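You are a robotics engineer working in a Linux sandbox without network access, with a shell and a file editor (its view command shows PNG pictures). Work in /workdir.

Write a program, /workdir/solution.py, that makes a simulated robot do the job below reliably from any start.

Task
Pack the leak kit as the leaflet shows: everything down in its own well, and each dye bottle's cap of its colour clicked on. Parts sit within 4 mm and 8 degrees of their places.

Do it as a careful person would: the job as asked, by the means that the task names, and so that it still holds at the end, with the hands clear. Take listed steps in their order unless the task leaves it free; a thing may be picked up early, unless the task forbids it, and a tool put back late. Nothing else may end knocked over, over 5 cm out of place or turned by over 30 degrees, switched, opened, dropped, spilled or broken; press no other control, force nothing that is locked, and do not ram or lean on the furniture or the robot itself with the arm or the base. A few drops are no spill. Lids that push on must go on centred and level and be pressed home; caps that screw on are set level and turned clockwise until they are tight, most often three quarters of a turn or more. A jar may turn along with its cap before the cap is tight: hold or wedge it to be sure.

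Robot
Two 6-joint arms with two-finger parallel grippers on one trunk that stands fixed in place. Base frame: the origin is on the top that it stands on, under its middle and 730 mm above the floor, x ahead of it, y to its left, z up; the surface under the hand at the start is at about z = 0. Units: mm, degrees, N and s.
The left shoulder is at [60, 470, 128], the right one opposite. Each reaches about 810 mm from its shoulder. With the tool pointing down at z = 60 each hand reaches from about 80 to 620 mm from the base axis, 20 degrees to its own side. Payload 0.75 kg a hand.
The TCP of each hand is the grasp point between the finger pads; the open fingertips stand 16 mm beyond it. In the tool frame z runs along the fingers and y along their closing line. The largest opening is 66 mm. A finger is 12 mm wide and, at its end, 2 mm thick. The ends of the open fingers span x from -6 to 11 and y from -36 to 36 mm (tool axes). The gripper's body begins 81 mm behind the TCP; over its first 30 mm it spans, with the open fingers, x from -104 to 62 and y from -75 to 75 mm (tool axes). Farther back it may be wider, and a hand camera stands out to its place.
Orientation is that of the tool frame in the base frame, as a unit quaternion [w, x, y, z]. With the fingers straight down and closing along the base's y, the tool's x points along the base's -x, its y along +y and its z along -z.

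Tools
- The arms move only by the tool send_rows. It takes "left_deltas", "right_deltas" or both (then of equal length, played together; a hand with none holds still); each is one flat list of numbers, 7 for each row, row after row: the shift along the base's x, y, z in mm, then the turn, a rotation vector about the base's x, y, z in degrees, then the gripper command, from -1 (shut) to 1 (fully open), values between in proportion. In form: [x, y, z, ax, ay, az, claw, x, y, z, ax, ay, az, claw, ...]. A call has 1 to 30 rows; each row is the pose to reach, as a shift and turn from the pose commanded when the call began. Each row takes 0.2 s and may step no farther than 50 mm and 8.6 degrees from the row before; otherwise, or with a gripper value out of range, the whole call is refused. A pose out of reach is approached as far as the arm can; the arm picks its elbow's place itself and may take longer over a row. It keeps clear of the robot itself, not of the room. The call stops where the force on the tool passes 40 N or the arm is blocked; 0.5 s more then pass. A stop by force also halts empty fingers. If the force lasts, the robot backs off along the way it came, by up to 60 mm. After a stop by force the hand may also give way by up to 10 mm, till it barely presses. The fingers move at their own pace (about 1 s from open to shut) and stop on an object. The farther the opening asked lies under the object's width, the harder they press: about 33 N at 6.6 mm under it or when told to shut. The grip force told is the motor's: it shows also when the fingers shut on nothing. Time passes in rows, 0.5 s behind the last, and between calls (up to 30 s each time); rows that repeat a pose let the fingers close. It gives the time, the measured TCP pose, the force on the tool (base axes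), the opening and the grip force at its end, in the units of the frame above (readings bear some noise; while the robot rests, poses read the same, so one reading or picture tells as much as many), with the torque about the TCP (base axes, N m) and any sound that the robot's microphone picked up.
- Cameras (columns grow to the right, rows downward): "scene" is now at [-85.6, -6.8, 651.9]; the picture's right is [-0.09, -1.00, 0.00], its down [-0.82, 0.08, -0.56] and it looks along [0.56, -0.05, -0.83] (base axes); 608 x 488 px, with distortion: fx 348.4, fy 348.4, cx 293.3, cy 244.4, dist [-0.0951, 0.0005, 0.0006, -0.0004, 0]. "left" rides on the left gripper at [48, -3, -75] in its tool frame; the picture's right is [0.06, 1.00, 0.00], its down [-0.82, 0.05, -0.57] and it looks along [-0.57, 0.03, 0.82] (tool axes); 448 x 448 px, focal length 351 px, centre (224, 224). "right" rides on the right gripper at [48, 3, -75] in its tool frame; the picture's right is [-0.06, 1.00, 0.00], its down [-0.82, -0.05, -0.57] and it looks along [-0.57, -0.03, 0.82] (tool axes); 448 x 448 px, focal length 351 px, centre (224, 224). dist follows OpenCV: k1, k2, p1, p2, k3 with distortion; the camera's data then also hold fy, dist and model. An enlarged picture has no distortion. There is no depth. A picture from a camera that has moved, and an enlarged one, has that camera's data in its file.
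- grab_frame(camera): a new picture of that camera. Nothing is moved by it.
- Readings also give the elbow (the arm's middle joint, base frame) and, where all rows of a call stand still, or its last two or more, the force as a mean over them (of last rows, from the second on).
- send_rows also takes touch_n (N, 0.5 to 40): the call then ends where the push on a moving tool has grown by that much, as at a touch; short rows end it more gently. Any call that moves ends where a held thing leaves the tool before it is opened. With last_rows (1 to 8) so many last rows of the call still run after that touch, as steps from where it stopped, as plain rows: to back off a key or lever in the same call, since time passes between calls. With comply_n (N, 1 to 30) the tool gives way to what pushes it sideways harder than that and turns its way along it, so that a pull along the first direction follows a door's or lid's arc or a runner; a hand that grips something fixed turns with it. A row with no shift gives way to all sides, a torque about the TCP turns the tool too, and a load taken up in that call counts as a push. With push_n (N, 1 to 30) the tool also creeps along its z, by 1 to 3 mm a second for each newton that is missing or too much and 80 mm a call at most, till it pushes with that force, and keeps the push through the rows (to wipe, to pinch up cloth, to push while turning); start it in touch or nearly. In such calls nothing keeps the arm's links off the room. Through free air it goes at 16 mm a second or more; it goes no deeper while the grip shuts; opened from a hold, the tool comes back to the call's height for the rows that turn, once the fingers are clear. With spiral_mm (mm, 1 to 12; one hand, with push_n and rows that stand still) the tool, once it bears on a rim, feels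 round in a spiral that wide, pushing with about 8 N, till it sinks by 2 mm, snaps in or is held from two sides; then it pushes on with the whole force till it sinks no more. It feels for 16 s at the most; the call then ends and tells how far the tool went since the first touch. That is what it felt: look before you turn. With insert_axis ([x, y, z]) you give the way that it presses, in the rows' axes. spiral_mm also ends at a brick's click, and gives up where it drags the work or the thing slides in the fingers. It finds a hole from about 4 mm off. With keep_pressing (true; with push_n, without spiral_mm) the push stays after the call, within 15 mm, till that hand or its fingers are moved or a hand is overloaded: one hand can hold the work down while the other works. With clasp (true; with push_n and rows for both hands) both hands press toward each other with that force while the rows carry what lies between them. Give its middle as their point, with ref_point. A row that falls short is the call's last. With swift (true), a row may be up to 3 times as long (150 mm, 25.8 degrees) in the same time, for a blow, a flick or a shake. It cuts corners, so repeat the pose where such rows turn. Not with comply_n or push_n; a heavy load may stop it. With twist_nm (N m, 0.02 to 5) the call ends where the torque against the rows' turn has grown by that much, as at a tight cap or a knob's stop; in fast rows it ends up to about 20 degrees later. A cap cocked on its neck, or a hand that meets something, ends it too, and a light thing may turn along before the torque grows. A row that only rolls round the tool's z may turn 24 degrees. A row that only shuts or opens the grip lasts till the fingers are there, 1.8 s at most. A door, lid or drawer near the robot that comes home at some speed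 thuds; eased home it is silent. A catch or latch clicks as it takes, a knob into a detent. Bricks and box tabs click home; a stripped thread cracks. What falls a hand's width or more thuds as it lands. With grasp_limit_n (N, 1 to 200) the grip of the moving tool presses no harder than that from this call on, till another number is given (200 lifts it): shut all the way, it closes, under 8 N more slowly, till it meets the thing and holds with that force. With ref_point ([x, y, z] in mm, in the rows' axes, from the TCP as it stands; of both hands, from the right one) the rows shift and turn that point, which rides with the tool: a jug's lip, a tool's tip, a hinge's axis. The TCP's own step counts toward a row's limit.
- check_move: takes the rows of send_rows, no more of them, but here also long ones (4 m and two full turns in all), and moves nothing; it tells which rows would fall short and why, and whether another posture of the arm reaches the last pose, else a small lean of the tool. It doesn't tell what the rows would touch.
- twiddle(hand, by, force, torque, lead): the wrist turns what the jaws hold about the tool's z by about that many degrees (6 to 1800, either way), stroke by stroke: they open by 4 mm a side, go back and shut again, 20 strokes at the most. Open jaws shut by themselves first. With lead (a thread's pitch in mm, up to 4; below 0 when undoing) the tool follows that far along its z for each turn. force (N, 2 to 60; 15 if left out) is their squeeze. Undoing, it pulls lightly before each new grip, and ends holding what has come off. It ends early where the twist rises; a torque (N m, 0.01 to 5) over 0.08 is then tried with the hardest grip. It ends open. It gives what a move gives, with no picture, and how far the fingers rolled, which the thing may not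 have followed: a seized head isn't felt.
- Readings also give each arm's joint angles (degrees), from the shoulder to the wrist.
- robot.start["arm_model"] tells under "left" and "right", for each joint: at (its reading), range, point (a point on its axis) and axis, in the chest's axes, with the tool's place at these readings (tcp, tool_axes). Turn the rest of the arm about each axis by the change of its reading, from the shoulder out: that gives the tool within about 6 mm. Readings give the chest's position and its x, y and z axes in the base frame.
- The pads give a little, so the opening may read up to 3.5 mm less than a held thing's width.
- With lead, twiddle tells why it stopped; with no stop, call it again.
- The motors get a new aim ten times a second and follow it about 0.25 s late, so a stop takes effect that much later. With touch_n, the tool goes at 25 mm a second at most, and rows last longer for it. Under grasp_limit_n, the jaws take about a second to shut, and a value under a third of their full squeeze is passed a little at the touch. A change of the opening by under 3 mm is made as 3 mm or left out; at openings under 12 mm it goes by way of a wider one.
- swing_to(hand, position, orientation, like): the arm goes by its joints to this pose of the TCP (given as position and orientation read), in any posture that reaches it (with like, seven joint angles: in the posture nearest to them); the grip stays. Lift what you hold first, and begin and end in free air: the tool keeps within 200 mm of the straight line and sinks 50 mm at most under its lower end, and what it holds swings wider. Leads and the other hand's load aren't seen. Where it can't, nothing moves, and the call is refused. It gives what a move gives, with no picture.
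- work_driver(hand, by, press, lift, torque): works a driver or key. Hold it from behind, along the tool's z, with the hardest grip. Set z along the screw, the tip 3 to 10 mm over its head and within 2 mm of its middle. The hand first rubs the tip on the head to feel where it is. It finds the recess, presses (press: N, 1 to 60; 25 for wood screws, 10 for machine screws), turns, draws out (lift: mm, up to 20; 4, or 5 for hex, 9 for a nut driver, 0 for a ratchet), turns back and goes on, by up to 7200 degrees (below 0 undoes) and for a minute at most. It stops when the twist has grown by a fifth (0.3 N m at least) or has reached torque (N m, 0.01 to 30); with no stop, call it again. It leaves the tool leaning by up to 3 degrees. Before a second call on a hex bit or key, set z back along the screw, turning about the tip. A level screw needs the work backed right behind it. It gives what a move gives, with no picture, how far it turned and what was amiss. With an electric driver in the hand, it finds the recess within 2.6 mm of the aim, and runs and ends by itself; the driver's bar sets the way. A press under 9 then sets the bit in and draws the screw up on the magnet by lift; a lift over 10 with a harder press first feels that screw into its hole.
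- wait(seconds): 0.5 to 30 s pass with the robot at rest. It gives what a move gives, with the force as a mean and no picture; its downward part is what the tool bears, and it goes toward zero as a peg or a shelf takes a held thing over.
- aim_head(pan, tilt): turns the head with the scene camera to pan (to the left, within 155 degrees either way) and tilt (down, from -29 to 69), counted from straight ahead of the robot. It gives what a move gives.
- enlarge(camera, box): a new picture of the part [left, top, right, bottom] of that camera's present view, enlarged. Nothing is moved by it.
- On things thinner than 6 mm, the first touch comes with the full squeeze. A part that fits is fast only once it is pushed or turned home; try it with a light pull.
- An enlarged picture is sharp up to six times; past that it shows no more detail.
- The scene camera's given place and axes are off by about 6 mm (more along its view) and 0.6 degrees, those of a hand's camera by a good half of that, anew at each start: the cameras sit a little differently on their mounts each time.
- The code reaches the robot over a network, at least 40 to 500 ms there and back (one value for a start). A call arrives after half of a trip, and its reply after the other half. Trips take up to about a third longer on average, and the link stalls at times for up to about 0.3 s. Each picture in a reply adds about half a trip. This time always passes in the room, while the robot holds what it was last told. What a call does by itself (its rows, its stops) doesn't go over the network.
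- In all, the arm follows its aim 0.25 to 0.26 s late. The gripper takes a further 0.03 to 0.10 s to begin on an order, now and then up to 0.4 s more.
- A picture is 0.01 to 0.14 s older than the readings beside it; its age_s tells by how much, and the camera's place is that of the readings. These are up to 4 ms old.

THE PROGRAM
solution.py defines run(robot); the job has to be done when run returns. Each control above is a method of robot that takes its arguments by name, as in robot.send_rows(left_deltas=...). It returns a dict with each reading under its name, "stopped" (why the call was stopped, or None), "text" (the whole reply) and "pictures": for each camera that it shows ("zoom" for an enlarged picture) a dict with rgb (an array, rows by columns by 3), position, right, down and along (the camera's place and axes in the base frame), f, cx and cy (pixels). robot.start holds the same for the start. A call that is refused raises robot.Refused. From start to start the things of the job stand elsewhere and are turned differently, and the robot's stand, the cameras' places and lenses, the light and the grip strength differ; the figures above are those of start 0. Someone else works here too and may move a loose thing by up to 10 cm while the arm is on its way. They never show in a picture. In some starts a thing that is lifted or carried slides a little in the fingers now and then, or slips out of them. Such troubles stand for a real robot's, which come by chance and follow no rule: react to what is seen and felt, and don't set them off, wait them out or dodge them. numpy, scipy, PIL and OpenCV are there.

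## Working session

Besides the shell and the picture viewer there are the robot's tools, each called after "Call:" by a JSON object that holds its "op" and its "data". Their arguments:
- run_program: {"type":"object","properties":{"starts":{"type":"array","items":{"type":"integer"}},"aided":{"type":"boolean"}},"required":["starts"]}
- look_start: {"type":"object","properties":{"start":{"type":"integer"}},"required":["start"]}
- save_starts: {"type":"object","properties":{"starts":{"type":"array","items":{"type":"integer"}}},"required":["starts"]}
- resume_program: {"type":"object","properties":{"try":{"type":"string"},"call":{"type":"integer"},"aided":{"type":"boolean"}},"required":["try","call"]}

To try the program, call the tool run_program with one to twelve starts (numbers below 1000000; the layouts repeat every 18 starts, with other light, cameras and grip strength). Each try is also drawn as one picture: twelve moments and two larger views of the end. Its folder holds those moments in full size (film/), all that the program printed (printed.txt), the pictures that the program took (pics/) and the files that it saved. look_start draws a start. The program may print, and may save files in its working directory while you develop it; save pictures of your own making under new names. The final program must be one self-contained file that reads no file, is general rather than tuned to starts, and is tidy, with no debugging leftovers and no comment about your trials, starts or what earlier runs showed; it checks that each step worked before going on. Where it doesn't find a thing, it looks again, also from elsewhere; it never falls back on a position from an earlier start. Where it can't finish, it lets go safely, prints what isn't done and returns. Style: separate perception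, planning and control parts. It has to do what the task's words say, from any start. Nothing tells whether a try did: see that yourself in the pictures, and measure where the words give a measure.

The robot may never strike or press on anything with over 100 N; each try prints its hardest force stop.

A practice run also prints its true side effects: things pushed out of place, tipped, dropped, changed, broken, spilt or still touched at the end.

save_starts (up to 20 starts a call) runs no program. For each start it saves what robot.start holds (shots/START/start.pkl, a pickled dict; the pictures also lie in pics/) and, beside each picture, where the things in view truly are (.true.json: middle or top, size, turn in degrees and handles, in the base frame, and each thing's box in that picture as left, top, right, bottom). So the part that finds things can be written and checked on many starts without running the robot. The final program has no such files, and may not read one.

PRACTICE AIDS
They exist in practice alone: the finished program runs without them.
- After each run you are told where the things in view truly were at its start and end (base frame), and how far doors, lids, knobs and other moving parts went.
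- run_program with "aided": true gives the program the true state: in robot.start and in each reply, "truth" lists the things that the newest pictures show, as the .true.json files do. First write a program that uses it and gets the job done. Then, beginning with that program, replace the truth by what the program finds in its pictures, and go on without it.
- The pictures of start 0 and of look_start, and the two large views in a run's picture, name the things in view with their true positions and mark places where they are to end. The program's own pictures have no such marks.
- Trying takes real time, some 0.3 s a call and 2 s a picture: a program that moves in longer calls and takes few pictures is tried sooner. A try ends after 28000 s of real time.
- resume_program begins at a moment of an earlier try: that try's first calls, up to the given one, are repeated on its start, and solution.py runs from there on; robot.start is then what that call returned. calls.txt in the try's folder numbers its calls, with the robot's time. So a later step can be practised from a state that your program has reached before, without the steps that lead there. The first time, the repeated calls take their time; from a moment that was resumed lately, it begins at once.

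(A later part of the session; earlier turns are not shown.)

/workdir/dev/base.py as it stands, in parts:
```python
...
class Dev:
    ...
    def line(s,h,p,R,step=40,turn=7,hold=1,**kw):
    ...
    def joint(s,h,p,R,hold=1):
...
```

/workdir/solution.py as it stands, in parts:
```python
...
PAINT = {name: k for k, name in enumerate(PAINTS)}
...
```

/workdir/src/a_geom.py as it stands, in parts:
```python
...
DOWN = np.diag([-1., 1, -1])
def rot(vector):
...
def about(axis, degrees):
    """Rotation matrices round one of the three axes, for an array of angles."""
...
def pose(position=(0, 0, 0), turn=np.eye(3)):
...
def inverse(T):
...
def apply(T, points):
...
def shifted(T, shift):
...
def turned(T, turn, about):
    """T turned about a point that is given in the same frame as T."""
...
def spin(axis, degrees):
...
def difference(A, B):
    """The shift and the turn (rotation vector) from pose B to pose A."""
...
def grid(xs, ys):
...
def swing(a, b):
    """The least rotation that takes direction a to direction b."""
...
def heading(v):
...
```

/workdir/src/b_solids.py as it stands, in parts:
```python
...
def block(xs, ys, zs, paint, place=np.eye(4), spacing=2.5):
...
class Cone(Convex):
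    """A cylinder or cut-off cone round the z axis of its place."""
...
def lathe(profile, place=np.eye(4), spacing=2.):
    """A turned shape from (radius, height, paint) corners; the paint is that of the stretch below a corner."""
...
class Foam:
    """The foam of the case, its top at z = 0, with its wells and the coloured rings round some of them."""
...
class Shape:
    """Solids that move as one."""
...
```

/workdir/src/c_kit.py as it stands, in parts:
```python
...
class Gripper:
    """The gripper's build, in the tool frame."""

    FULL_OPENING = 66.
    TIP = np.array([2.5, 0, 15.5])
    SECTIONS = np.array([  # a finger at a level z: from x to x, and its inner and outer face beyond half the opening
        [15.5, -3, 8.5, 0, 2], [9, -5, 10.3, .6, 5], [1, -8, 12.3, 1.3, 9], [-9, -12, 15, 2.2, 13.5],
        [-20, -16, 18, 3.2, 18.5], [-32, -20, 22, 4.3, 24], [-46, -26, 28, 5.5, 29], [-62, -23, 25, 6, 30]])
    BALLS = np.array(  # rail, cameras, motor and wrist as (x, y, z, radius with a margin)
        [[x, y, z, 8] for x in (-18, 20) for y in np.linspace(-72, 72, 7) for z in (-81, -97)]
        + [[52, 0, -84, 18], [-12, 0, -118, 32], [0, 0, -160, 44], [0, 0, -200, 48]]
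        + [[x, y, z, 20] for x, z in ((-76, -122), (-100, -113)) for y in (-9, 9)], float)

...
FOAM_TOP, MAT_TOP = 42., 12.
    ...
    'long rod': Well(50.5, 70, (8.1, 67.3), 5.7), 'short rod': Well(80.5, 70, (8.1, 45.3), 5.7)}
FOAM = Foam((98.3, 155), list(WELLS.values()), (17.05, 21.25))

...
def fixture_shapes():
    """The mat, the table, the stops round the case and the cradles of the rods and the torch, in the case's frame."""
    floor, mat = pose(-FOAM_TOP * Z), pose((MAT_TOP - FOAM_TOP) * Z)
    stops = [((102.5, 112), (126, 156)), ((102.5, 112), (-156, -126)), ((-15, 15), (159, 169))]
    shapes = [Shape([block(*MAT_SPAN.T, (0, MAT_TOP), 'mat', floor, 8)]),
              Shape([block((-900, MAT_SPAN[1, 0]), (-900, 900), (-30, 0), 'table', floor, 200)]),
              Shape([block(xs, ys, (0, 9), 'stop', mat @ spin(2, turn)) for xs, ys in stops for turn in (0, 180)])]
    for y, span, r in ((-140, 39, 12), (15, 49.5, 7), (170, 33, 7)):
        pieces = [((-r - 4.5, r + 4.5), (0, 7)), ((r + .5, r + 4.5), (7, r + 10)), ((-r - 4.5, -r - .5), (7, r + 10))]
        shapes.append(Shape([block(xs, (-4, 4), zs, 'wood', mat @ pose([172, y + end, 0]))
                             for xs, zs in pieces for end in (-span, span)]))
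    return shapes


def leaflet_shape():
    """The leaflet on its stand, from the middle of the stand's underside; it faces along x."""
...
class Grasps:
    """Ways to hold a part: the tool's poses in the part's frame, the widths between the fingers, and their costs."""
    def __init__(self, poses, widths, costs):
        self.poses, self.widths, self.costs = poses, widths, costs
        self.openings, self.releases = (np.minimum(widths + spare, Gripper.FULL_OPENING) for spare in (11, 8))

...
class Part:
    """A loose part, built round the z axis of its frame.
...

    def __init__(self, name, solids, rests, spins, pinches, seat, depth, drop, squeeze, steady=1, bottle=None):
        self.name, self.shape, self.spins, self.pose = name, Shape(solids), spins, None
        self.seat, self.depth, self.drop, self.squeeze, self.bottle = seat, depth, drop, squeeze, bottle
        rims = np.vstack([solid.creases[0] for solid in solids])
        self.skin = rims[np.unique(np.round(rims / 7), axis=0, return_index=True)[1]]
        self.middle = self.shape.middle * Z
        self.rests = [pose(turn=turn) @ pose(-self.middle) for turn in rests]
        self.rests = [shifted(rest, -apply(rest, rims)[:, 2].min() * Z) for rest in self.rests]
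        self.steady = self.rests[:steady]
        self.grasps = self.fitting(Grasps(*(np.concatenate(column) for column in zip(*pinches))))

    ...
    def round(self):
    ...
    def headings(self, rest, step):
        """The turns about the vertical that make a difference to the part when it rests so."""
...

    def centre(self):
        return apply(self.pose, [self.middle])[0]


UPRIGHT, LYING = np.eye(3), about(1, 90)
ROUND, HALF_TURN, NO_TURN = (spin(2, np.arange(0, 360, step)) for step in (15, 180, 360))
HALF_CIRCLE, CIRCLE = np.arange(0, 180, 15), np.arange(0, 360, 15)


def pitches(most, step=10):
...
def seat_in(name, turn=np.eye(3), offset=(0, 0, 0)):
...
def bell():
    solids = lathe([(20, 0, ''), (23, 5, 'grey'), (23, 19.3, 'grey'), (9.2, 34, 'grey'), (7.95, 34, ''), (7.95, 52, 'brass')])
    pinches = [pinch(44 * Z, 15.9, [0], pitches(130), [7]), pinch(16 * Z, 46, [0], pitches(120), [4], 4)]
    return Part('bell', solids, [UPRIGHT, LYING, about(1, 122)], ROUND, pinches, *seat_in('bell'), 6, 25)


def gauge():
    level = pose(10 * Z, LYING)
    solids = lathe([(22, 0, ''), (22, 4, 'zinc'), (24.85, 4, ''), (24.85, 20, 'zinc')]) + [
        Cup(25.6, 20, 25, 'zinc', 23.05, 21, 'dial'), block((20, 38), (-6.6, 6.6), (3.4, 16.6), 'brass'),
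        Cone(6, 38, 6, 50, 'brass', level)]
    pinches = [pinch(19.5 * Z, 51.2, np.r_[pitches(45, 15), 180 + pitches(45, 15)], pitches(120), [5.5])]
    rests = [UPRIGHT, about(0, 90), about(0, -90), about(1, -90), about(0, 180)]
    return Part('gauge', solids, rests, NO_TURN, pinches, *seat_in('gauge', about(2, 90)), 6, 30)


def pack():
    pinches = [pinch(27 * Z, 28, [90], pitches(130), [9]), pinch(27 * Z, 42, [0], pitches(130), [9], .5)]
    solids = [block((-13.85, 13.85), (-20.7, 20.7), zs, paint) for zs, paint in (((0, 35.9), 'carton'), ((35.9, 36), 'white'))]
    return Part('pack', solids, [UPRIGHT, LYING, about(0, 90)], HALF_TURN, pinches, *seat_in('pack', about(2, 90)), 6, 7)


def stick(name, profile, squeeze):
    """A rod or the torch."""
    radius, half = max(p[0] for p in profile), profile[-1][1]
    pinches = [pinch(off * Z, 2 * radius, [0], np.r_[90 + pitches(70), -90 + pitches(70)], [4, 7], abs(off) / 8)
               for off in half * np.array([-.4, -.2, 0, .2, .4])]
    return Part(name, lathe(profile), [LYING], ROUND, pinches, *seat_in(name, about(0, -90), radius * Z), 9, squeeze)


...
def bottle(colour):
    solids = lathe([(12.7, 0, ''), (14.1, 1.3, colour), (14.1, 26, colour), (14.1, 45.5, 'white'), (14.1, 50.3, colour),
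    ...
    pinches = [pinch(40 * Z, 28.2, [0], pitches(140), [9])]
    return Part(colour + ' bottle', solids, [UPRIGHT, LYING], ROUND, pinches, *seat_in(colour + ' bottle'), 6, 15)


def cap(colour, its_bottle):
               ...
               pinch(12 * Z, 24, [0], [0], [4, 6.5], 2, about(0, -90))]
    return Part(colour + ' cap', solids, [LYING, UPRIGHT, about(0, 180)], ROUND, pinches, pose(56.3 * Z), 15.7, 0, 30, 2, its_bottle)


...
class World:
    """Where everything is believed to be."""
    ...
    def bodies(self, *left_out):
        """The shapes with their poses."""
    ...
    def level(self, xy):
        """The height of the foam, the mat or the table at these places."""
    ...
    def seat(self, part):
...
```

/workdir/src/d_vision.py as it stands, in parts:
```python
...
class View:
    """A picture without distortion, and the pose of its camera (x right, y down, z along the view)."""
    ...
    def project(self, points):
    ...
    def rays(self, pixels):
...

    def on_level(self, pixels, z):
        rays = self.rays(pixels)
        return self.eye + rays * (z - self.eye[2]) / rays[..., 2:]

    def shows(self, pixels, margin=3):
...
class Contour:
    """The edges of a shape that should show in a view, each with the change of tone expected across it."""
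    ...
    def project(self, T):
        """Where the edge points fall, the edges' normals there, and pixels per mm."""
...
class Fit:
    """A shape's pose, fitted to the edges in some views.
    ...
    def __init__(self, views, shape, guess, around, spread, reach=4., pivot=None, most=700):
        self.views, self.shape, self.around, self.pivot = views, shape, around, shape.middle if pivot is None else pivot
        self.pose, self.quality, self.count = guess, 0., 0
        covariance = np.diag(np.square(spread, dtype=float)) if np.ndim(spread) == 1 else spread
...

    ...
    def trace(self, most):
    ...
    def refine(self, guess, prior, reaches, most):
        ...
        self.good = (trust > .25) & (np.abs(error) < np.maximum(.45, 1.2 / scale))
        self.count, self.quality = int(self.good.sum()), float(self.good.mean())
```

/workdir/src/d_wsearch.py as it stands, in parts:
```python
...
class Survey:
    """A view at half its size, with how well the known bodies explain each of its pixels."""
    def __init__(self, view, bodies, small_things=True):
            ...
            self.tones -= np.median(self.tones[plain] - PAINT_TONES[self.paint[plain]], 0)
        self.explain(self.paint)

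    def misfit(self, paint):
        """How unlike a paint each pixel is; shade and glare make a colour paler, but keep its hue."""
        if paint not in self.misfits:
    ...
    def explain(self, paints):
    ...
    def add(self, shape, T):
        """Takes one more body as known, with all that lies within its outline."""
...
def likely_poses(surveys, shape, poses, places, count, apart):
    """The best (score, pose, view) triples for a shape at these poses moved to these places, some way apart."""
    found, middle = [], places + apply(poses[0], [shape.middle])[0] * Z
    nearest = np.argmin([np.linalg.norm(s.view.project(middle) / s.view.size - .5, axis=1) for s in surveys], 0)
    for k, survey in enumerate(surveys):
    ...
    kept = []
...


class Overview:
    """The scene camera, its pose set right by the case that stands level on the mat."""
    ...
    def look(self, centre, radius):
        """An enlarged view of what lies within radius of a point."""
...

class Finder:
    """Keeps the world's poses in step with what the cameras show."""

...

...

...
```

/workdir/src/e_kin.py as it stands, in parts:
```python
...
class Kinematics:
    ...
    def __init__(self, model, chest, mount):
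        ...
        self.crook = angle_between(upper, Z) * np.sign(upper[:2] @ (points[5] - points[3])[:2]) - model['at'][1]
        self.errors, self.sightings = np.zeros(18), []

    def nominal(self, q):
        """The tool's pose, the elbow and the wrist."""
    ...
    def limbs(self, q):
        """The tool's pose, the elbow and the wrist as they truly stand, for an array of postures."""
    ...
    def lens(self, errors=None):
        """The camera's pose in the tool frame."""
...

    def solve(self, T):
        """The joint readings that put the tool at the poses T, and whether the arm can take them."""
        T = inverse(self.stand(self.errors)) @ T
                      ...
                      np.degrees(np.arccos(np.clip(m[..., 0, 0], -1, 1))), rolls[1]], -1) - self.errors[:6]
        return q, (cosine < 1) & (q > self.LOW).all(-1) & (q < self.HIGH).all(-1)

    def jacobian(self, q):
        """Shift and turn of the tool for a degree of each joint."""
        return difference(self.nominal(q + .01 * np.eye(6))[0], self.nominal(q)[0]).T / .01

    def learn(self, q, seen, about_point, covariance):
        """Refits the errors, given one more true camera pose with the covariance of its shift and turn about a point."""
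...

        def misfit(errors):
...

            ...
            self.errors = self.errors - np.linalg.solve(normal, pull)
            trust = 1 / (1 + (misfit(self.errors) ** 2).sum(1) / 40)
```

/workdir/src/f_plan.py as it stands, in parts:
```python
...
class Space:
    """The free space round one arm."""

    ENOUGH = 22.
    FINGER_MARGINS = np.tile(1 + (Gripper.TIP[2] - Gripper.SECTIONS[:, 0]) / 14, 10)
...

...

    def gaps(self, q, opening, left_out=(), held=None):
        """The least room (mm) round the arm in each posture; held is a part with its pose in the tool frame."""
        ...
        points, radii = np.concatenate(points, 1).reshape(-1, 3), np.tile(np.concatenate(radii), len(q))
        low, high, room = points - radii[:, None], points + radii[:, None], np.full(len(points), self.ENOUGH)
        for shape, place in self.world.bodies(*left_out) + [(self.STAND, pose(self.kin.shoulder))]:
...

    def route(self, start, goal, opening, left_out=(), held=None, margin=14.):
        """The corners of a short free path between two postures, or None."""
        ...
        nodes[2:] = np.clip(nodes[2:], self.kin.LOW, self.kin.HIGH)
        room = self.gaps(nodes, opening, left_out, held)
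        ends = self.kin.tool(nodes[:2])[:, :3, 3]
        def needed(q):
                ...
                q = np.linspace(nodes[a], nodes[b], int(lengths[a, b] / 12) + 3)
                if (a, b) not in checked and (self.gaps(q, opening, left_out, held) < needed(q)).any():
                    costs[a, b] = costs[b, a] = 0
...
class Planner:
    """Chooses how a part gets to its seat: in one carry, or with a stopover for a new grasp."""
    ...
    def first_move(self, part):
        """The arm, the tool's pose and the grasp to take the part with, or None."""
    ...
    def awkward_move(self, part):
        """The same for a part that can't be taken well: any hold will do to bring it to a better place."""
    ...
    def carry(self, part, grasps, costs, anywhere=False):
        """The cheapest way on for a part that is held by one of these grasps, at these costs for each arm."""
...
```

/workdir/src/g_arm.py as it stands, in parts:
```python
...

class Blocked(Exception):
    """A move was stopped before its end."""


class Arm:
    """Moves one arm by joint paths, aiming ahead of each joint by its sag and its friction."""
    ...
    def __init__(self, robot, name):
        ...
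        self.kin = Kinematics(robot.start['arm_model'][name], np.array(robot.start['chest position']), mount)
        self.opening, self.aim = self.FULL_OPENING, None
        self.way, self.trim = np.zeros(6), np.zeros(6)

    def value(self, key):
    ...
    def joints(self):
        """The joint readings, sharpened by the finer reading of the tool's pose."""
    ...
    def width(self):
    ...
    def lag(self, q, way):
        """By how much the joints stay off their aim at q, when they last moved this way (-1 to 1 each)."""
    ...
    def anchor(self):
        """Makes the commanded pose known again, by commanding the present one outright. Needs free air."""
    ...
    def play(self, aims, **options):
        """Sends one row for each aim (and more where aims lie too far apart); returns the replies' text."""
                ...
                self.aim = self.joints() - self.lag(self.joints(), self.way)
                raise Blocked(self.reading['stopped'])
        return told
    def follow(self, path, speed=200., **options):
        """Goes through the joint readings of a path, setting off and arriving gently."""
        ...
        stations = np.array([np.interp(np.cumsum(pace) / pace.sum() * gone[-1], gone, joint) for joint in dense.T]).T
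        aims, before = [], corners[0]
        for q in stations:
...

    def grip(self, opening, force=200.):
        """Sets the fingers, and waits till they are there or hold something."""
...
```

```bash
cd /workdir
python3 - <<'E'
s=open('src/d_wsearch.py').read()
a=s.index("class Finder:")
s=s[:a]+'''RESTING, ASKEW = np.array([6, 6, 1, 1, 1, 12.]), np.array([6, 6, 6, 12, 12, 12.])


def best_fit(views, part, guess, around, spread, reach):
    """Fits a part; one that looks much the same from both ends is tried both ways round."""
    guesses = [guess] + [guess @ turned(np.eye(4), about(0, 180), part.middle)] * (part.bottle is not None)
    return max((Fit(views, part.shape, T, around, spread, reach) for T in guesses), key=lambda fit: fit.merit)


class Finder:
    """Keeps the world's poses in step with what the scene camera shows."""

    def __init__(self, world, overview):
        self.world, self.overview = world, overview

    def find_case(self):
        world, view = self.world, self.overview.look([460, 0, FOAM_TOP], 330)
        ground = [(world.fixtures[0], pose([460, y, FOAM_TOP])) for y in (-150, 150)]
        places = np.insert(grid(range(330, 620, 10), range(-250, 251, 10)).reshape(-1, 2), 2, FOAM_TOP, 1)
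        guesses = likely_poses([Survey(view, ground, False)], world.case_shape, spin(2, np.arange(0, 360, 10)), places, 4, 40)
        fit = max((Fit([view], world.case_shape, T, ground, [12, 12, 8, .6, .6, 5], 20) for _, T, _ in guesses),
                  key=lambda fit: fit.quality)
        fit = Fit([view], world.case_shape, fit.pose, [(shape, fit.pose) for shape in world.fixtures], [8, 8, 8, .6, .6, 2], 3)
        if fit.quality > .6:
            world.case = pose(np.r_[fit.pose[:2, 3], FOAM_TOP], about(2, heading(fit.pose[:3, 0])))
            self.overview.fix = world.case @ inverse(fit.pose) @ self.overview.fix
        return world.case is not None

    def find_leaflet(self):
        world, view = self.world, self.overview.look([200, 0, 80], 400)
        around, shape = world.bodies(world.leaflet_shape), world.leaflet_shape
        places = np.insert(grid(range(100, 300, 8), range(-240, 241, 8)).reshape(-1, 2), 2, 0, 1)
        guesses = likely_poses([Survey(view, around, False)], shape, spin(2, pitches(35, 5)), places, 8, 20)
        fit = max((Fit([view], shape, T, around, [15, 40, 1, .2, .2, 4], 40) for _, T, _ in guesses), key=lambda fit: fit.quality)
        if fit.quality > .7:
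            world.leaflet = fit.pose
        return fit.quality > .7

    def panorama(self):
        return [self.overview.look(centre, 235) for centre in apply(self.world.case, [(0, y, -20) for y in (-300, 0, 300)])]

    def review(self, parts, arms):
        """Forgets those of these parts that are in plain view of the camera, but no longer where they were."""
        views, gone = self.panorama(), []
        for part in parts:
            view = min(views, key=lambda view: view.off_centre(part.centre()))
            fit = Fit([view], part.shape, part.pose, self.world.bodies(part.shape) + arms, [2, 2, 1.5, 2, 2, 4], 3)
            bare = len(Contour(view, part.shape, part.pose, []).points)
            if fit.quality < .33 and fit.expected > .5 * bare:
                gone.append(part)
        for part in gone:
            part.pose = None
        return gone

    def inventory(self, views, arms, thorough):
        """Searches the views for the parts whose place isn't known: the surest finds first, to rule out their looks."""
        world = self.world
        surveys = [Survey(view, world.bodies(*[part.shape for part in world.parts]) + arms) for view in views]
        for part in world.parts:
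            for survey in surveys if part.pose is not None else ():
                survey.add(part.shape, part.pose)
        found = []
        for least in (.68, .55, .42):
            for part in sorted(world.missing(), key=lambda part: part.drab):
                fit = self.search(part, surveys, arms, part.rests if thorough else part.rests[:part.usual], thorough, least)
                if fit:
                    part.pose, found = fit.pose, found + [part]
                    for survey in surveys:
                        survey.add(part.shape, part.pose)
        return found

    def search(self, part, surveys, arms, rests, thorough, least):
        """Looks for a part that rests in one of these ways; gives the best fit, if it is of the least quality."""
        world, around = self.world, self.world.bodies(part.shape) + arms
        for T in [world.case @ home for home in part.homes]:
            view = min((survey.view for survey in surveys), key=lambda view: view.off_centre(T[:3, 3]))
            fit = Fit([view], part.shape, T, around, [1.5, 5, 1, 1, 1, 1.5], 6)
            if fit.quality > least - .2 and fit.count > 25:
                return fit
        guesses = []
        for rest in rests:
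            poses = spin(2, part.headings(rest, 20)) @ rest
            guesses += likely_poses(surveys, part.shape, poses, world.ground(thorough), 6 if least > .6 else 12, 15)
        best, merit = None, 0
        for score, T, view in sorted(guesses, key=lambda triple: -triple[0])[:8 if least > .6 else 16]:
            for spread in [RESTING, ASKEW][:1 + thorough] if score > 0 and score / 8 + .9 > merit else ():
                fit = Fit([view], part.shape, T, around, spread, 8)
                if fit.quality > least and fit.count > 15 and fit.quality + score / 8 - .1 * (spread is ASKEW) > merit:
                    best, merit = fit, fit.quality + score / 8 - .1 * (spread is ASKEW)
        return best

    def inspect(self, part, arms):
        """Sharpens a part's pose in an enlarged view."""
        view = self.overview.look(part.centre(), 95)
        fit = best_fit([view], part, part.pose, self.world.bodies(part.shape) + arms, [3, 3, 1, 3, 3, 8], 4)
        if fit.quality > .45:
            part.pose = fit.pose
'''
s=s.replace("np.linalg.norm(s.view.project(middle) / s.view.size - .5, axis=1) for s in surveys","survey.view.off_centre(middle) for survey in surveys")
s=s.replace("        self.explain(self.paint)\n\n    def misfit","        self.explain(self.paint)\n        self.known[self.paint == PAINT['finger']] = 0\n\n    def misfit")
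open('src/d_wsearch.py','w').write(s)

s=open('src/d_vision.py').read()
s=s.replace("    def on_level(self, pixels, z):\n        rays = self.rays(pixels)\n        return self.eye + rays * (z - self.eye[2]) / rays[..., 2:]\n","    def off_centre(self, points):\n        return np.abs(self.project(points) / self.size - .5).max(-1)\n")
s=s.replace("self.pose, self.quality, self.count = guess, 0., 0","self.pose, self.quality, self.count, self.expected = guess, 0., 0, 0")
s=s.replace("        self.count, self.quality = int(self.good.sum()), float(self.good.mean())\n","        self.count, self.expected, self.quality = int(self.good.sum()), len(self.good), float(self.good.mean())\n\n    @property\n    def merit(self):\n        return 2 * self.count - self.expected\n")
open('src/d_vision.py','w').write(s)

s=open('src/c_kit.py').read()
s=s.replace("def __init__(self, name, solids, rests, spins, pinches, seat, depth, drop, squeeze, steady=1, bottle=None):","def __init__(self, name, solids, rests, spins, pinches, seat, depth, drop, squeeze, steady=1, usual=1, homes=(),\n                 drab=False, bottle=None):")
s=s.replace("        self.steady = self.rests[:steady]\n","        self.steady, self.usual, self.homes, self.drab, self.packed = self.rests[:steady], usual, homes, drab, False\n")
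s=s.replace("*seat_in('bell'), 6, 25)","*seat_in('bell'), 6, 25, drab=True)").replace("*seat_in('gauge', about(2, 90)), 6, 30)","*seat_in('gauge', about(2, 90)), 6, 30, drab=True)").replace("*seat_in('pack', about(2, 90)), 6, 7)","*seat_in('pack', about(2, 90)), 6, 7, drab=True)")
s=s.replace("*seat_in(colour + ' bottle'), 6, 15)","*seat_in(colour + ' bottle'), 6, 15, usual=2)").replace("15.7, 0, 30, 2, its_bottle)","15.7, 0, 30, steady=2, bottle=its_bottle)")
s=s.replace("    return Part(name, lathe(profile), [LYING], ROUND, pinches, *seat_in(name, about(0, -90), radius * Z), 9, squeeze)",
"    along, cradle = about(0, -90), (CRADLE_X, CRADLES[name][0], MAT_TOP - FOAM_TOP + CRADLE_TOP + radius)\n    return Part(name, lathe(profile), [LYING], ROUND, pinches, *seat_in(name, along, radius * Z), 9, squeeze,\n                homes=[pose(cradle, along)])")
s=s.replace("FOAM = Foam(","CRADLE_X, CRADLE_TOP, CRADLES = 172, 7, {'torch': (-140, 39, 12), 'long rod': (15, 49.5, 7), 'short rod': (170, 33, 7)}\nFOAM = Foam(")
s=s.replace("for y, span, r in ((-140, 39, 12), (15, 49.5, 7), (170, 33, 7)):","for y, span, r in CRADLES.values():").replace("pose([172, y + end, 0])","pose([CRADLE_X, y + end, 0])")
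s=s.replace("[((-r - 4.5, r + 4.5), (0, 7)), ((r + .5, r + 4.5), (7, r + 10)), ((-r - 4.5, -r - .5), (7, r + 10))]","[((-r - 4.5, r + 4.5), (0, CRADLE_TOP))] + [((x, x + 4), (CRADLE_TOP, r + 10)) for x in (r + .5, -r - 4.5)]")
s+='''
    def missing(self):
        return [part for part in self.parts if part.pose is None]

    def ground(self, everywhere):
        """A fine grid of the places where a part may be: round the case, or also in it and far off."""
        local = grid(range(-330 if everywhere else -230, 234, 4), range(-560, 561, 4)).reshape(-1, 2)
        places = apply(self.case, np.insert(local[everywhere | (np.abs(local) > FOAM.half + 10).any(1)], 2, 0, 1))
        places[:, 2] = self.level(places[:, :2])
        return places[(np.abs(apply(inverse(self.leaflet), places)[:, :2]) > self.leaflet_shape.high[:2] + 3).any(1)]
'''
open('src/c_kit.py','w').write(s)

s=open('src/e_kin.py').read()
s=s.replace("self.errors, self.sightings = np.zeros(18), []","self.errors, self.covariance, self.sightings = np.zeros(18), np.diag(self.DOUBT ** 2), []")
s=s.replace("            trust = 1 / (1 + (misfit(self.errors) ** 2).sum(1) / 40)\n","            trust = 1 / (1 + (misfit(self.errors) ** 2).sum(1) / 40)\n        self.covariance = np.linalg.inv(normal)\n")
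s=s.replace("    def learn(self, q,",'''    def doubt(self, q, point):
        """The covariance of the shift and turn by which things at a point are seen wrong from a posture."""
        lever = pose(apply(inverse(self.tool(q) @ self.lens()), [point])[0])
        poses = np.array([self.tool(q, errors) @ self.lens(errors) @ lever for errors in self.errors + .01 * np.eye(19, 18)])
        slope = difference(poses[:-1], poses[-1]).T / .01
        return slope @ self.covariance @ slope.T + np.diag([.8, .8, .8, .2, .2, .2]) ** 2

    def learn(self, q,''')
s=s.replace('''    def jacobian(self, q):
        """Shift and turn of the tool for a degree of each joint."""
        return difference(self.nominal(q + .01 * np.eye(6))[0], self.nominal(q)[0]).T / .01
''','''    def jacobian(self, q, point=(0, 0, 0)):
        """Shift and turn of a point of the tool for a degree of each joint."""
        return difference(self.nominal(q + .01 * np.eye(6))[0] @ pose(point), self.nominal(q)[0] @ pose(point)).T / .01
''')
open('src/e_kin.py','w').write(s)

s=open('src/g_arm.py').read()
s=s.replace('''class Blocked(Exception):
    """A move was stopped before its end."""
''','''class Setback(Exception):
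    """A step didn't go as planned."""
''').replace("raise Blocked(self.reading['stopped'])","self.adrift = True\n                raise Setback(self.reading['stopped'])")
s=s.replace("    FULL_OPENING = 66.\n","    STIFFNESS = np.array([43, 265, 227, 10, 37, 10.4])  # N m / rad\n    REVERSAL = np.array([1.5, 14, 7, 2, 2, 1])  # how much it counts against a nudge that it turns a joint back\n").replace("self.FULL_OPENING","Gripper.FULL_OPENING")
s=s.replace("        self.opening, self.aim = Gripper.FULL_OPENING, None\n        self.way, self.trim = np.zeros(6), np.zeros(6)\n","        self.opening, self.aim, self.way, self.adrift = Gripper.FULL_OPENING, None, np.zeros(6), True\n")
s=s.replace("        self.way, self.trim = np.zeros(6), np.zeros(6)\n        self.aim = q","        self.way, self.adrift = np.zeros(6), False\n        self.aim = q")
a=s.index("        aims, before = [], corners[0]"); b=s.index("    def grip(")
s=s[:a]+'''        aims, before, trim = [], corners[0], self.aim - corners[0] + self.lag(corners[0], self.way)
        for q, share in zip(stations, np.cumsum(pace) / pace.sum()):
            self.way = np.clip(self.way + (q - before) / .08, -1, 1)
            aims.append(q - self.lag(q, self.way) + trim * max(0, 1 - share * gone[-1] / 120))
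            before = q
        return self.play(aims, **options)

    def glide(self, goal, speed=60.):
        """Takes the tool to a pose on a straight line."""
        start = self.tool()
        step = difference(goal, start)
        shares = np.linspace(0, 1, int(np.abs(step).max() / 8) + 2)[1:, None]
        path, ok = self.kin.solve(pose(start[:3, 3] + shares * step[:3], rot(shares * step[3:]) @ start[:3, :3]), 2.5)
        if not ok.all() or np.abs(np.diff(np.vstack([self.joints(), path]), axis=0)).max() > 30:
            raise Setback('out of reach')
        return self.follow(path, speed)

    def settle(self, goal, point, tolerance, tries=6):
        """Nudges the joints till a point of the tool is where the goal puts it, within a tolerance for each shift and
        turn. The joints that stick most are left alone where the others can do it."""
        choices = (np.arange(64)[:, None] >> np.arange(6)) & 1
        extra = np.zeros(6)
        for _ in range(tries):
            q = self.joints()
            miss = difference(goal @ pose(point), self.kin.tool(q) @ pose(point)) / tolerance
            slopes = self.kin.jacobian(q, point) / np.asarray(tolerance)[:, None] * choices[:, None]
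            across = np.swapaxes(slopes, 1, 2)
            steps = np.linalg.solve(across @ slopes + np.eye(6) / 2.5 ** 2, (across @ miss)[..., None])
            left, steps = ((miss - (slopes @ steps)[..., 0]) ** 2).sum(1), steps[..., 0]
            step = steps[(left + (choices * np.where(steps * self.way > 0, .6, self.REVERSAL)).sum(1)).argmin()]
            if not step.any():
                break
            way = np.where(step != 0, np.sign(step), self.way)
            slack = self.lag(q, self.way) - self.lag(q, way)
            self.play([self.aim + step + .8 * slack + extra * (step * self.way > 0)])
            stuck = (step != 0) & ((self.joints() - q) * way < .3 * np.abs(step))
            self.way, extra = way, stuck * .1 * (self.lag(q, -way) - self.lag(q, way))
        return difference(goal @ pose(point), self.tool() @ pose(point))

    def leaning(self, force, point):
        """By how much the aim must lie beyond the joints for a point of the tool to press with a force (N)."""
        torques = np.degrees(self.kin.jacobian(self.joints(), point)[:3].T @ force) / 1000
        return np.degrees(torques / self.STIFFNESS)

'''+s[b:]
open('src/g_arm.py','w').write(s)
s=open('src/e_kin.py').read()
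s=s.replace('''    def solve(self, T):
        """The joint readings that put the tool at the poses T, and whether the arm can take them."""''','''    def solve(self, T, leeway=0.):
        """The joint readings that put the tool at the poses T, and whether they are within the limits and a leeway."""''')
s=s.replace("return q, (cosine < 1) & (q > self.LOW).all(-1) & (q < self.HIGH).all(-1)","return q, (cosine < 1) & ((q > self.LOW - leeway * self.GIVE) & (q < self.HIGH + leeway * self.GIVE)).all(-1)")
s=s.replace("    DOUBT = ","    GIVE = np.array([1, 1, 3, 3, 2, 1.4])\n    DOUBT = ")
open('src/e_kin.py','w').write(s)
E
cat > src/h_hand.py <<'E'


# ======================================================================================
# Control: taking and setting down parts by sight
# ======================================================================================

class Hand:
    """An arm at work."""

    LINK = Shape([Cone(58, -40, 58, 330, 'finger', spacing=60)])
    BODY = Shape([block((-30, 30), (-85, 85), (-125, -50), 'finger', spacing=60), block((-120, 70), (-32, 32), (-150, -65), 'finger', spacing=60),
                  Cone(48, -235, 48, -110, 'finger', spacing=60), block((-28, 30), (-62, 62), (-50, 22), 'finger', spacing=60)])

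    def __init__(self, robot, name, world):
        self.arm, self.world = Arm(robot, name), world
        self.kin, self.space = self.arm.kin, Space(world, self.arm.kin)
        self.part, self.hold, self.grip_width, self.parked = None, None, None, False

    def outline(self):
        """The bodies that stand for the arm in the scene camera's pictures."""
        T, elbow, wrist = (a[0] for a in self.kin.limbs(self.arm.joints()[None]))
        return [(self.LINK, pose(a, swing(Z, b - a))) for a, b in ((self.kin.shoulder, elbow), (elbow, wrist))] + [(self.BODY, T)]

    def around(self, *left_out):
        return self.world.bodies(*left_out) + [(Gripper.shape(self.arm.width() + 2 * bool(self.part)), self.arm.tool())]

    def travel(self, goal, margin=14.):
        """Goes to a posture by a free route."""
        arm, self.parked = self.arm, False
        held, left_out = ((self.part, self.hold), [self.part.shape]) if self.part else (None, [])
        for room in (margin, margin / 2.5):
            path = self.space.route(arm.joints(), goal, max(arm.width(), arm.opening), left_out, held, room)
            if path is not None:
                return arm.follow(path, 150 if self.part else 210)
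        raise Setback('no free route')

    def park(self):
        if not self.parked:
            self.travel(self.kin.parking())
            self.parked = True

    def swing_out(self):
        """Leaves the starting posture outward, clear of the work, before anything is known about it."""
        self.arm.anchor()
        halfway, goal = self.arm.joints(), self.kin.parking()
        halfway[0] = (halfway[0] + goal[0]) / 2
        self.arm.follow([halfway, goal], 210)
        self.parked = True

    def see_case(self, view, point):
        """Fits the case in a view from the hand, and learns the arm's errors from it; gives its pose as seen then."""
        world, q = self.world, self.arm.joints()
        doubt = self.kin.doubt(q, point)
        reach = np.clip(2.5 * np.sqrt(np.trace(doubt[:3, :3])) + 5 * np.sqrt(np.trace(doubt[3:, 3:])), 4, 45)
        pivot, around = apply(inverse(world.case), [point])[0], self.around(world.case_shape)
        fit = Fit([view], world.case_shape, world.case, around, 2 * doubt, reach, pivot)
        if reach > 12:
            fit = Fit([view], world.case_shape, fit.pose, [(shape, T if shape is around[-1][0] else fit.pose @ inverse(world.case) @ T)
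                                                           for shape, T in around], 4 * doubt, 8, pivot)
        return fit

    def learn(self, view, fit):
        self.kin.learn(self.arm.joints(), self.world.case @ inverse(fit.pose) @ view.place,
                       apply(self.world.case, [fit.pivot])[0], np.linalg.inv(fit.information))

    def viewpoints(self):
        """Postures of many kinds from which the camera sees the case, well clear of everything."""
        random, case = np.random.default_rng(0), self.world.case
        places = apply(case, random.uniform((-110, -170, 65), (90, 170, 130), (1500, 3)))
        lean, sideways, roll = random.uniform((-5, -25, -150), (45, 25, 150), (1500, 3)).T
        bearing = heading((places - self.kin.shoulder).T)
        q, strain = self.space.strain(pose(places, about(2, bearing) @ about(0, sideways) @ about(1, -lean) @ about(2, roll) @ DOWN))
        eye = self.kin.tool(q) @ self.kin.lens()
        spots = eye[:, :3, 3] + eye[:, :3, 2] * (FOAM_TOP - eye[:, 2:3, 3]) / eye[:, 2:3, 2]
        ok = (strain < .3) & (eye[:, 2, 2] < -.6) & (np.abs(apply(inverse(case), spots)[:, :2]) < (65, 125)).all(1)
        return q[ok], spots[ok]

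    def calibrate(self, looks=7):
        """Looks at the case from postures that lie far apart, till the arm's errors are known."""
        postures, spots = self.viewpoints()
        weights, tried = np.array([4, 3, 3, 1.5, 1.5, .6]), [self.arm.joints()]
        for _ in range(2 * looks):
            known = len(self.kin.sightings)
            if known >= looks:
                break
            margin = 16 if known > 1 else 42
            novelty = np.linalg.norm((postures[:, None] - tried) * weights, axis=-1)
            liking = (novelty.min(1) - .3 * novelty[:, -1]) if known else -novelty[:, 0] + 5 * np.minimum(novelty.min(1), 30)
            liking[self.space.gaps(postures, Gripper.FULL_OPENING) < margin] = -np.inf
            k = liking.argmax()
            tried.append(postures[k])
            try:
                self.travel(postures[k], margin)
            except Setback:
                continue
            self.arm.play([self.arm.aim])
            view = self.arm.look()
            fit = self.see_case(view, spots[k])
            if fit.quality > .65:
                self.learn(view, fit)
        return len(self.kin.sightings) >= 3

    def see(self, part, reach):
        """Fits a loose part in a view from the hand; tells how far from its supposed place it is."""
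        view, around = self.arm.look(), self.around(part.shape)
        fit = best_fit([view], part, part.pose, around, [4, 4, 2, 2, 2, 8], reach)
        if fit.quality < .7:
            fit = max(fit, best_fit([view], part, part.pose, around, ASKEW * 1.3, 2 * reach), key=lambda fit: fit.merit)
        if fit.quality < .45:
            return None
        part.pose, moved = fit.pose, fit.pose @ inverse(part.pose)
        return moved

    def see_held(self, view, spread, reach):
        """Fits the held part, and so its pose in the tool frame."""
        part, tool = self.part, self.arm.tool()
        axes = np.kron(np.eye(2), tool[:3, :3])
        fit = Fit([view], part.shape, tool @ self.hold, self.around(part.shape), axes @ np.diag(np.square(spread)) @ axes.T,
                  reach, apply(inverse(self.hold), [Gripper.TIP - 4 * Z])[0])
        return fit

    def check_hold(self, view):
        """Makes sure that the part is still in the fingers, and finds how it sits there now."""
        if self.arm.width() < 3:
            raise Setback('the fingers are empty')
        fit = self.see_held(view, [2, .6, 2, 1.5, 5, 1.5], 4)
        if fit.quality < .7:
            fit = max(fit, self.see_held(view, [7, 1, 7, 8, 18, 10], 14), key=lambda fit: fit.merit)
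        if fit.quality < .4:
            raise Setback('the part is not seen in the fingers')
        self.hold, self.part.pose = inverse(self.arm.tool()) @ fit.pose, fit.pose

    def take(self, part, tool, grasp):
        """Goes to a part and lifts it. Gives up where the part turns out to lie otherwise than planned for."""
        arm, planned = self.arm, tool
        arm.opening = grasp.openings
        self.travel(self.kin.solve(tool @ pose(-Planner.BACK * Z))[0])
        for back, reach in ((22, 7), (2, 3)):
            moved = self.see(part, reach)
            if moved is None:
                part.pose = None
                raise Setback('it is not where it was')
            tool = moved @ tool
            change = difference(tool, planned)
            if np.linalg.norm(change[:3]) > 7 or np.linalg.norm(change[3:]) > 12:
                return False
            arm.glide(tool @ pose(-back * Z))
        arm.settle(tool, Gripper.TIP, [.6, .6, .6, 1.2, 1.2, 1.2], 4)
        arm.grip(0, part.squeeze)
        hold = inverse(arm.tool()) @ part.pose
        self.part, self.hold = part, shifted(hold, -apply(inverse(tool) @ part.pose, [part.middle])[0] * 0)
        self.hold[1, 3] += (inverse(tool) @ part.pose)[1, 3] - hold[1, 3]
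        if abs(arm.width() - grasp.widths) > 9:
            raise Setback('the fingers did not close on it')
        arm.glide(shifted(arm.tool(), 10 * Z), 40)
        self.rise(18)
        self.check_hold(arm.look())
        return True

    def rise(self, height):
        """Lifts the tool straight up or, where the arm is too short for that, from the shoulder."""
        arm = self.arm
        if self.kin.solve(shifted(arm.tool(), height * Z))[1]:
            arm.glide(shifted(arm.tool(), height * Z))
        else:
            arm.follow([arm.joints() - np.eye(6)[1] * height / 12], 60)

    def held_grasp(self):
        return Grasps(inverse(self.hold)[None], np.array([self.arm.width() + 2.5]), np.zeros(1))

    def let_go(self):
        """Opens the fingers a little, and draws them back."""
        arm = self.arm
        arm.grip(self.held_grasp().releases[0] if self.arm.width() > 3 else 30)
        self.part = None
        arm.glide(arm.tool() @ pose(-35 * Z))

    def set_down(self, move):
        """Brings the held part over its target, lines it up by sight and lowers it."""
        arm, part, world = self.arm, self.part, self.world
        end = move.tool @ self.hold
        lift = (end - move.target)[2, 3]
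        rim = part.depth * move.final - lift
        self.travel(self.kin.solve(shifted(move.tool, (rim + 10) * Z))[0])
        yaw = np.degrees(.5 / part.shape.reach) if part.snug else 2

        def goal():
            """The tool's pose at the end, by a new look at the part and at the case."""
            view = arm.look()
            self.check_hold(view)
            fit = self.see_case(view, end[:3, 3])
            seen = fit.pose @ inverse(world.case) if fit.quality > .5 and fit.count > 60 else np.eye(4)
            goal.view, goal.fit = view, fit
            return part.nearest(seen @ end, part.pose) @ inverse(self.hold)

        def foot():
            return apply(self.hold, [part.foot])[0]

        for attempt in range(4):
            tool = goal()
            for _ in range(4):
                arm.glide(shifted(tool, (rim + 4) * Z), 40) if _ == 0 else None
                arm.settle(shifted(tool, (rim + 4) * Z), foot(), [.3, .3, 1, .7, .7, yaw])
                tool = goal()
                miss = difference(tool @ pose(foot()), arm.tool() @ pose(foot()))
                if np.linalg.norm(miss[:2]) < (.7 if move.final else 2) and np.linalg.norm(miss[3:]) < 2.5:
                    break
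            if part.bottle and move.final:
                return self.press_home(tool)
            arm.glide(tool, 20)
            miss = arm.settle(tool, foot(), [.8, .8, .7, 2, 2, 2], 3)
            if miss[2] > -2.5:
                break
            arm.glide(shifted(tool, (rim + 8) * Z), 40)
        else:
            raise Setback('it does not go in')
        if goal.fit.quality > .65 and goal.fit.count > 150:
            self.learn(goal.view, goal.fit)
        part.pose = shifted(end, -lift * Z)
        self.let_go()

    def press_home(self, tool):
        """Sets a cap on its bottle and presses it down, ever harder, till it clicks."""
        arm, part = self.arm, self.part
        point = apply(self.hold, [part.middle])[0]
        arm.glide(shifted(tool, 3 * Z), 20)
        light = arm.aim
        for force in (5, 10, 16, 22, 28):
            told = arm.play([light + arm.leaning(-force * Z, point)] * 2)
            if 'click' in told:
                break
        arm.play([light] * 2)
        part.pose = arm.tool() @ self.hold
        self.let_go()
E
cat > src/i_job.py <<'E'


# ======================================================================================
# The job: the leaflet's steps, with a check after each part and a way back from setbacks
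# ======================================================================================

class Packer:
    def __init__(self, robot):
        self.world = World()
        self.hands = {name: Hand(robot, name, self.world) for name in ('left', 'right')}
        for hand in self.hands.values():
            hand.swing_out()
        self.finder = Finder(self.world, Overview(robot))
        self.planner = Planner(self.world, {name: hand.space for name, hand in self.hands.items()})

    def arms(self):
        return [body for hand in self.hands.values() for body in hand.outline()]

    def use(self, name):
        """The hand of this name, the other one being out of its way."""
        for other, hand in self.hands.items():
            if other != name:
                hand.park()
        return self.hands[name]

    def prepare(self):
        """Finds everything, and calibrates the arms."""
        if not (self.finder.find_case() and self.finder.find_leaflet()):
            return False
        self.look_for_missing(False)
        return all([self.use(name).calibrate() for name in self.hands])

    def look_for_missing(self, thorough=True):
        if thorough:
            self.use(None if True else '') if False else [hand.park() for hand in self.hands.values()]
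        for part in self.finder.inventory(self.finder.panorama(), self.arms(), thorough):
            self.finder.inspect(part, self.arms())

    def check_seat(self, hand, part):
        """Looks at a part that has just been let go; it counts as packed if it sits in its place."""
        if hand.see(part, 4) is None:
            part.pose = None
        else:
            miss = difference(part.pose @ pose(part.middle), part.nearest(self.world.seat(part), part.pose) @ pose(part.middle))
            part.packed = np.linalg.norm(miss[:2]) < 3 and miss[2] < 2 and np.linalg.norm(miss[3:]) < 6

    def advance(self, part):
        """Carries a part once: to its seat, or to a stopover."""
        self.finder.review([other for other in self.world.parts if other.pose is not None and not other.packed], self.arms())
        if self.world.missing():
            self.look_for_missing()
        for _ in range(3):
            if part.pose is None:
                raise Setback('it is not found')
            first = self.planner.first_move(part) or self.planner.awkward_move(part)
            if first is None:
                raise Setback('no hand can take it')
            hand = self.use(first[0])
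            if hand.take(part, *first[1:]):
                break
        else:
            raise Setback('its pose is in doubt')
        costs = {hand.arm.name: np.zeros(1)}
        move = self.planner.carry(part, hand.held_grasp(), costs)
        if move.arm is None:
            move = self.planner.carry(part, hand.held_grasp(), costs, True)
        if move.arm is None:
            raise Setback('there is nowhere to put it')
        hand.set_down(move)
        self.check_seat(hand, part)

    def recover(self, part):
        for hand in self.hands.values():
            if hand.part:
                hand.let_go()
                part.pose = None
            if hand.arm.adrift:
                hand.arm.anchor()

    def pack(self, part):
        for _ in range(5):
            try:
                self.advance(part)
            except Setback as setback:
                print(f'{part.name}: {setback}')
                self.recover(part)
            if part.packed:
                return


def run(robot):
    packer = Packer(robot)
    if packer.prepare():
        for part in packer.world.parts:
            packer.pack(part)
    for hand in packer.hands.values():
        hand.park()
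    print('not packed:', [part.name for part in packer.world.parts if not part.packed])
E
python3 - <<'E'
s=open('src/e_kin.py').read()
s=s.replace("    def jacobian(self",'''    def parking(self):
        """A posture out of the way of the work and of the scene camera."""
        return self.solve(pose([300, self.side * 600, 240], about(2, self.side * 28) @ DOWN))[0]

    def jacobian(self''')
open('src/e_kin.py','w').write(s)
s=open('src/c_kit.py').read()
s=s.replace("    def centre(self):\n        return apply(self.pose, [self.middle])[0]\n",'''    def centre(self):
        return apply(self.pose, [self.middle])[0]

    def nearest(self, T, like):
        """Of the poses that come to the same as T, the one nearest to another pose."""
        if self.round:
            return pose(T[:3, 3], swing(like[:3, 2], T[:3, 2]) @ like[:3, :3])
        return max(T @ self.spins, key=lambda same: np.trace(same[:3, :3].T @ like[:3, :3]))
''')
s=s.replace("        self.middle = self.shape.middle * Z\n","        self.middle = self.shape.middle * Z\n        self.foot, self.snug = np.zeros(3), name == 'gauge' or name == 'pack' or len(homes) > 0\n")
open('src/c_kit.py','w').write(s)
s=open('src/f_plan.py').read()
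s=s.replace("ENOUGH = 22.","ENOUGH = 22.").replace("def gaps(self, q, opening, left_out=(), held=None):","def gaps(self, q, opening, left_out=(), held=None, enough=ENOUGH):")
a=s.index("    def gaps("); b=s.index("    def route(")
s=s[:a]+s[a:b].replace("self.ENOUGH","enough")+s[b:]
s=s.replace("room = self.gaps(nodes, opening, left_out, held)","room = self.gaps(nodes, opening, left_out, held, margin + 1)").replace("self.gaps(q, opening, left_out, held) < needed(q)","self.gaps(q, opening, left_out, held, margin + 1) < needed(q)")
open('src/f_plan.py','w').write(s)
s=open('src/h_hand.py').read()
s=s.replace("self.space.gaps(postures, Gripper.FULL_OPENING) < margin","self.space.gaps(postures, Gripper.FULL_OPENING, enough=margin) < margin")
open('src/h_hand.py','w').write(s)
E
cat > dev/t_cal.py <<'E'
from env import *
class Rob: pass
for run in ('009_start0','009_start18'):
    L=pickle.load(open(f'/workdir/runs/{run}/log.pkl','rb')); r=Rob(); r.start=pickle.load(open('/workdir/shots/0/start.pkl','rb'))
    for h in('left','right'):
        out=[]
        for x in [x for x in L if x['tag']=='cal' and x['h']==h]:
            W=World(); W.case=pose([433,-70,42]); H=Hand(r,h,W); H.arm.joints=lambda:x['q']
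            v=View(x['pic'],H.arm.tool()@H.kin.lens()); spot=v.eye+v.place[:3,2]*(42-v.eye[2])/v.place[2,2]; t=time.time()
            f=H.see_case(v,spot); out.append('%.2f(%.0f)'%(f.quality,np.linalg.norm(f.centre()-spot)))
        print(run,h,*out,'%.2f'%(time.time()-t))
E
cd dev; python3 t_cal.py
```

```text
009_start0 left 0.90(10) 0.88(9) 0.92(8) 0.91(5) 0.92(5) 0.87(8) 0.89(9) 0.93(9) 0.88(11) 0.08
009_start0 right 0.84(5) 0.88(12) 0.92(3) 0.85(12) 0.91(7) 0.91(7) 0.91(2) 0.86(14) 0.96(10) 0.09
009_start18 left 0.90(12) 0.88(10) 0.91(12) 0.91(8) 0.93(5) 0.87(12) 0.90(11) 0.94(8) 0.90(14) 0.08
009_start18 right 0.87(16) 0.95(3) 0.92(4) 0.90(7) 0.92(5) 0.90(13) 0.96(6) 0.86(9) 0.96(10) 0.11
```

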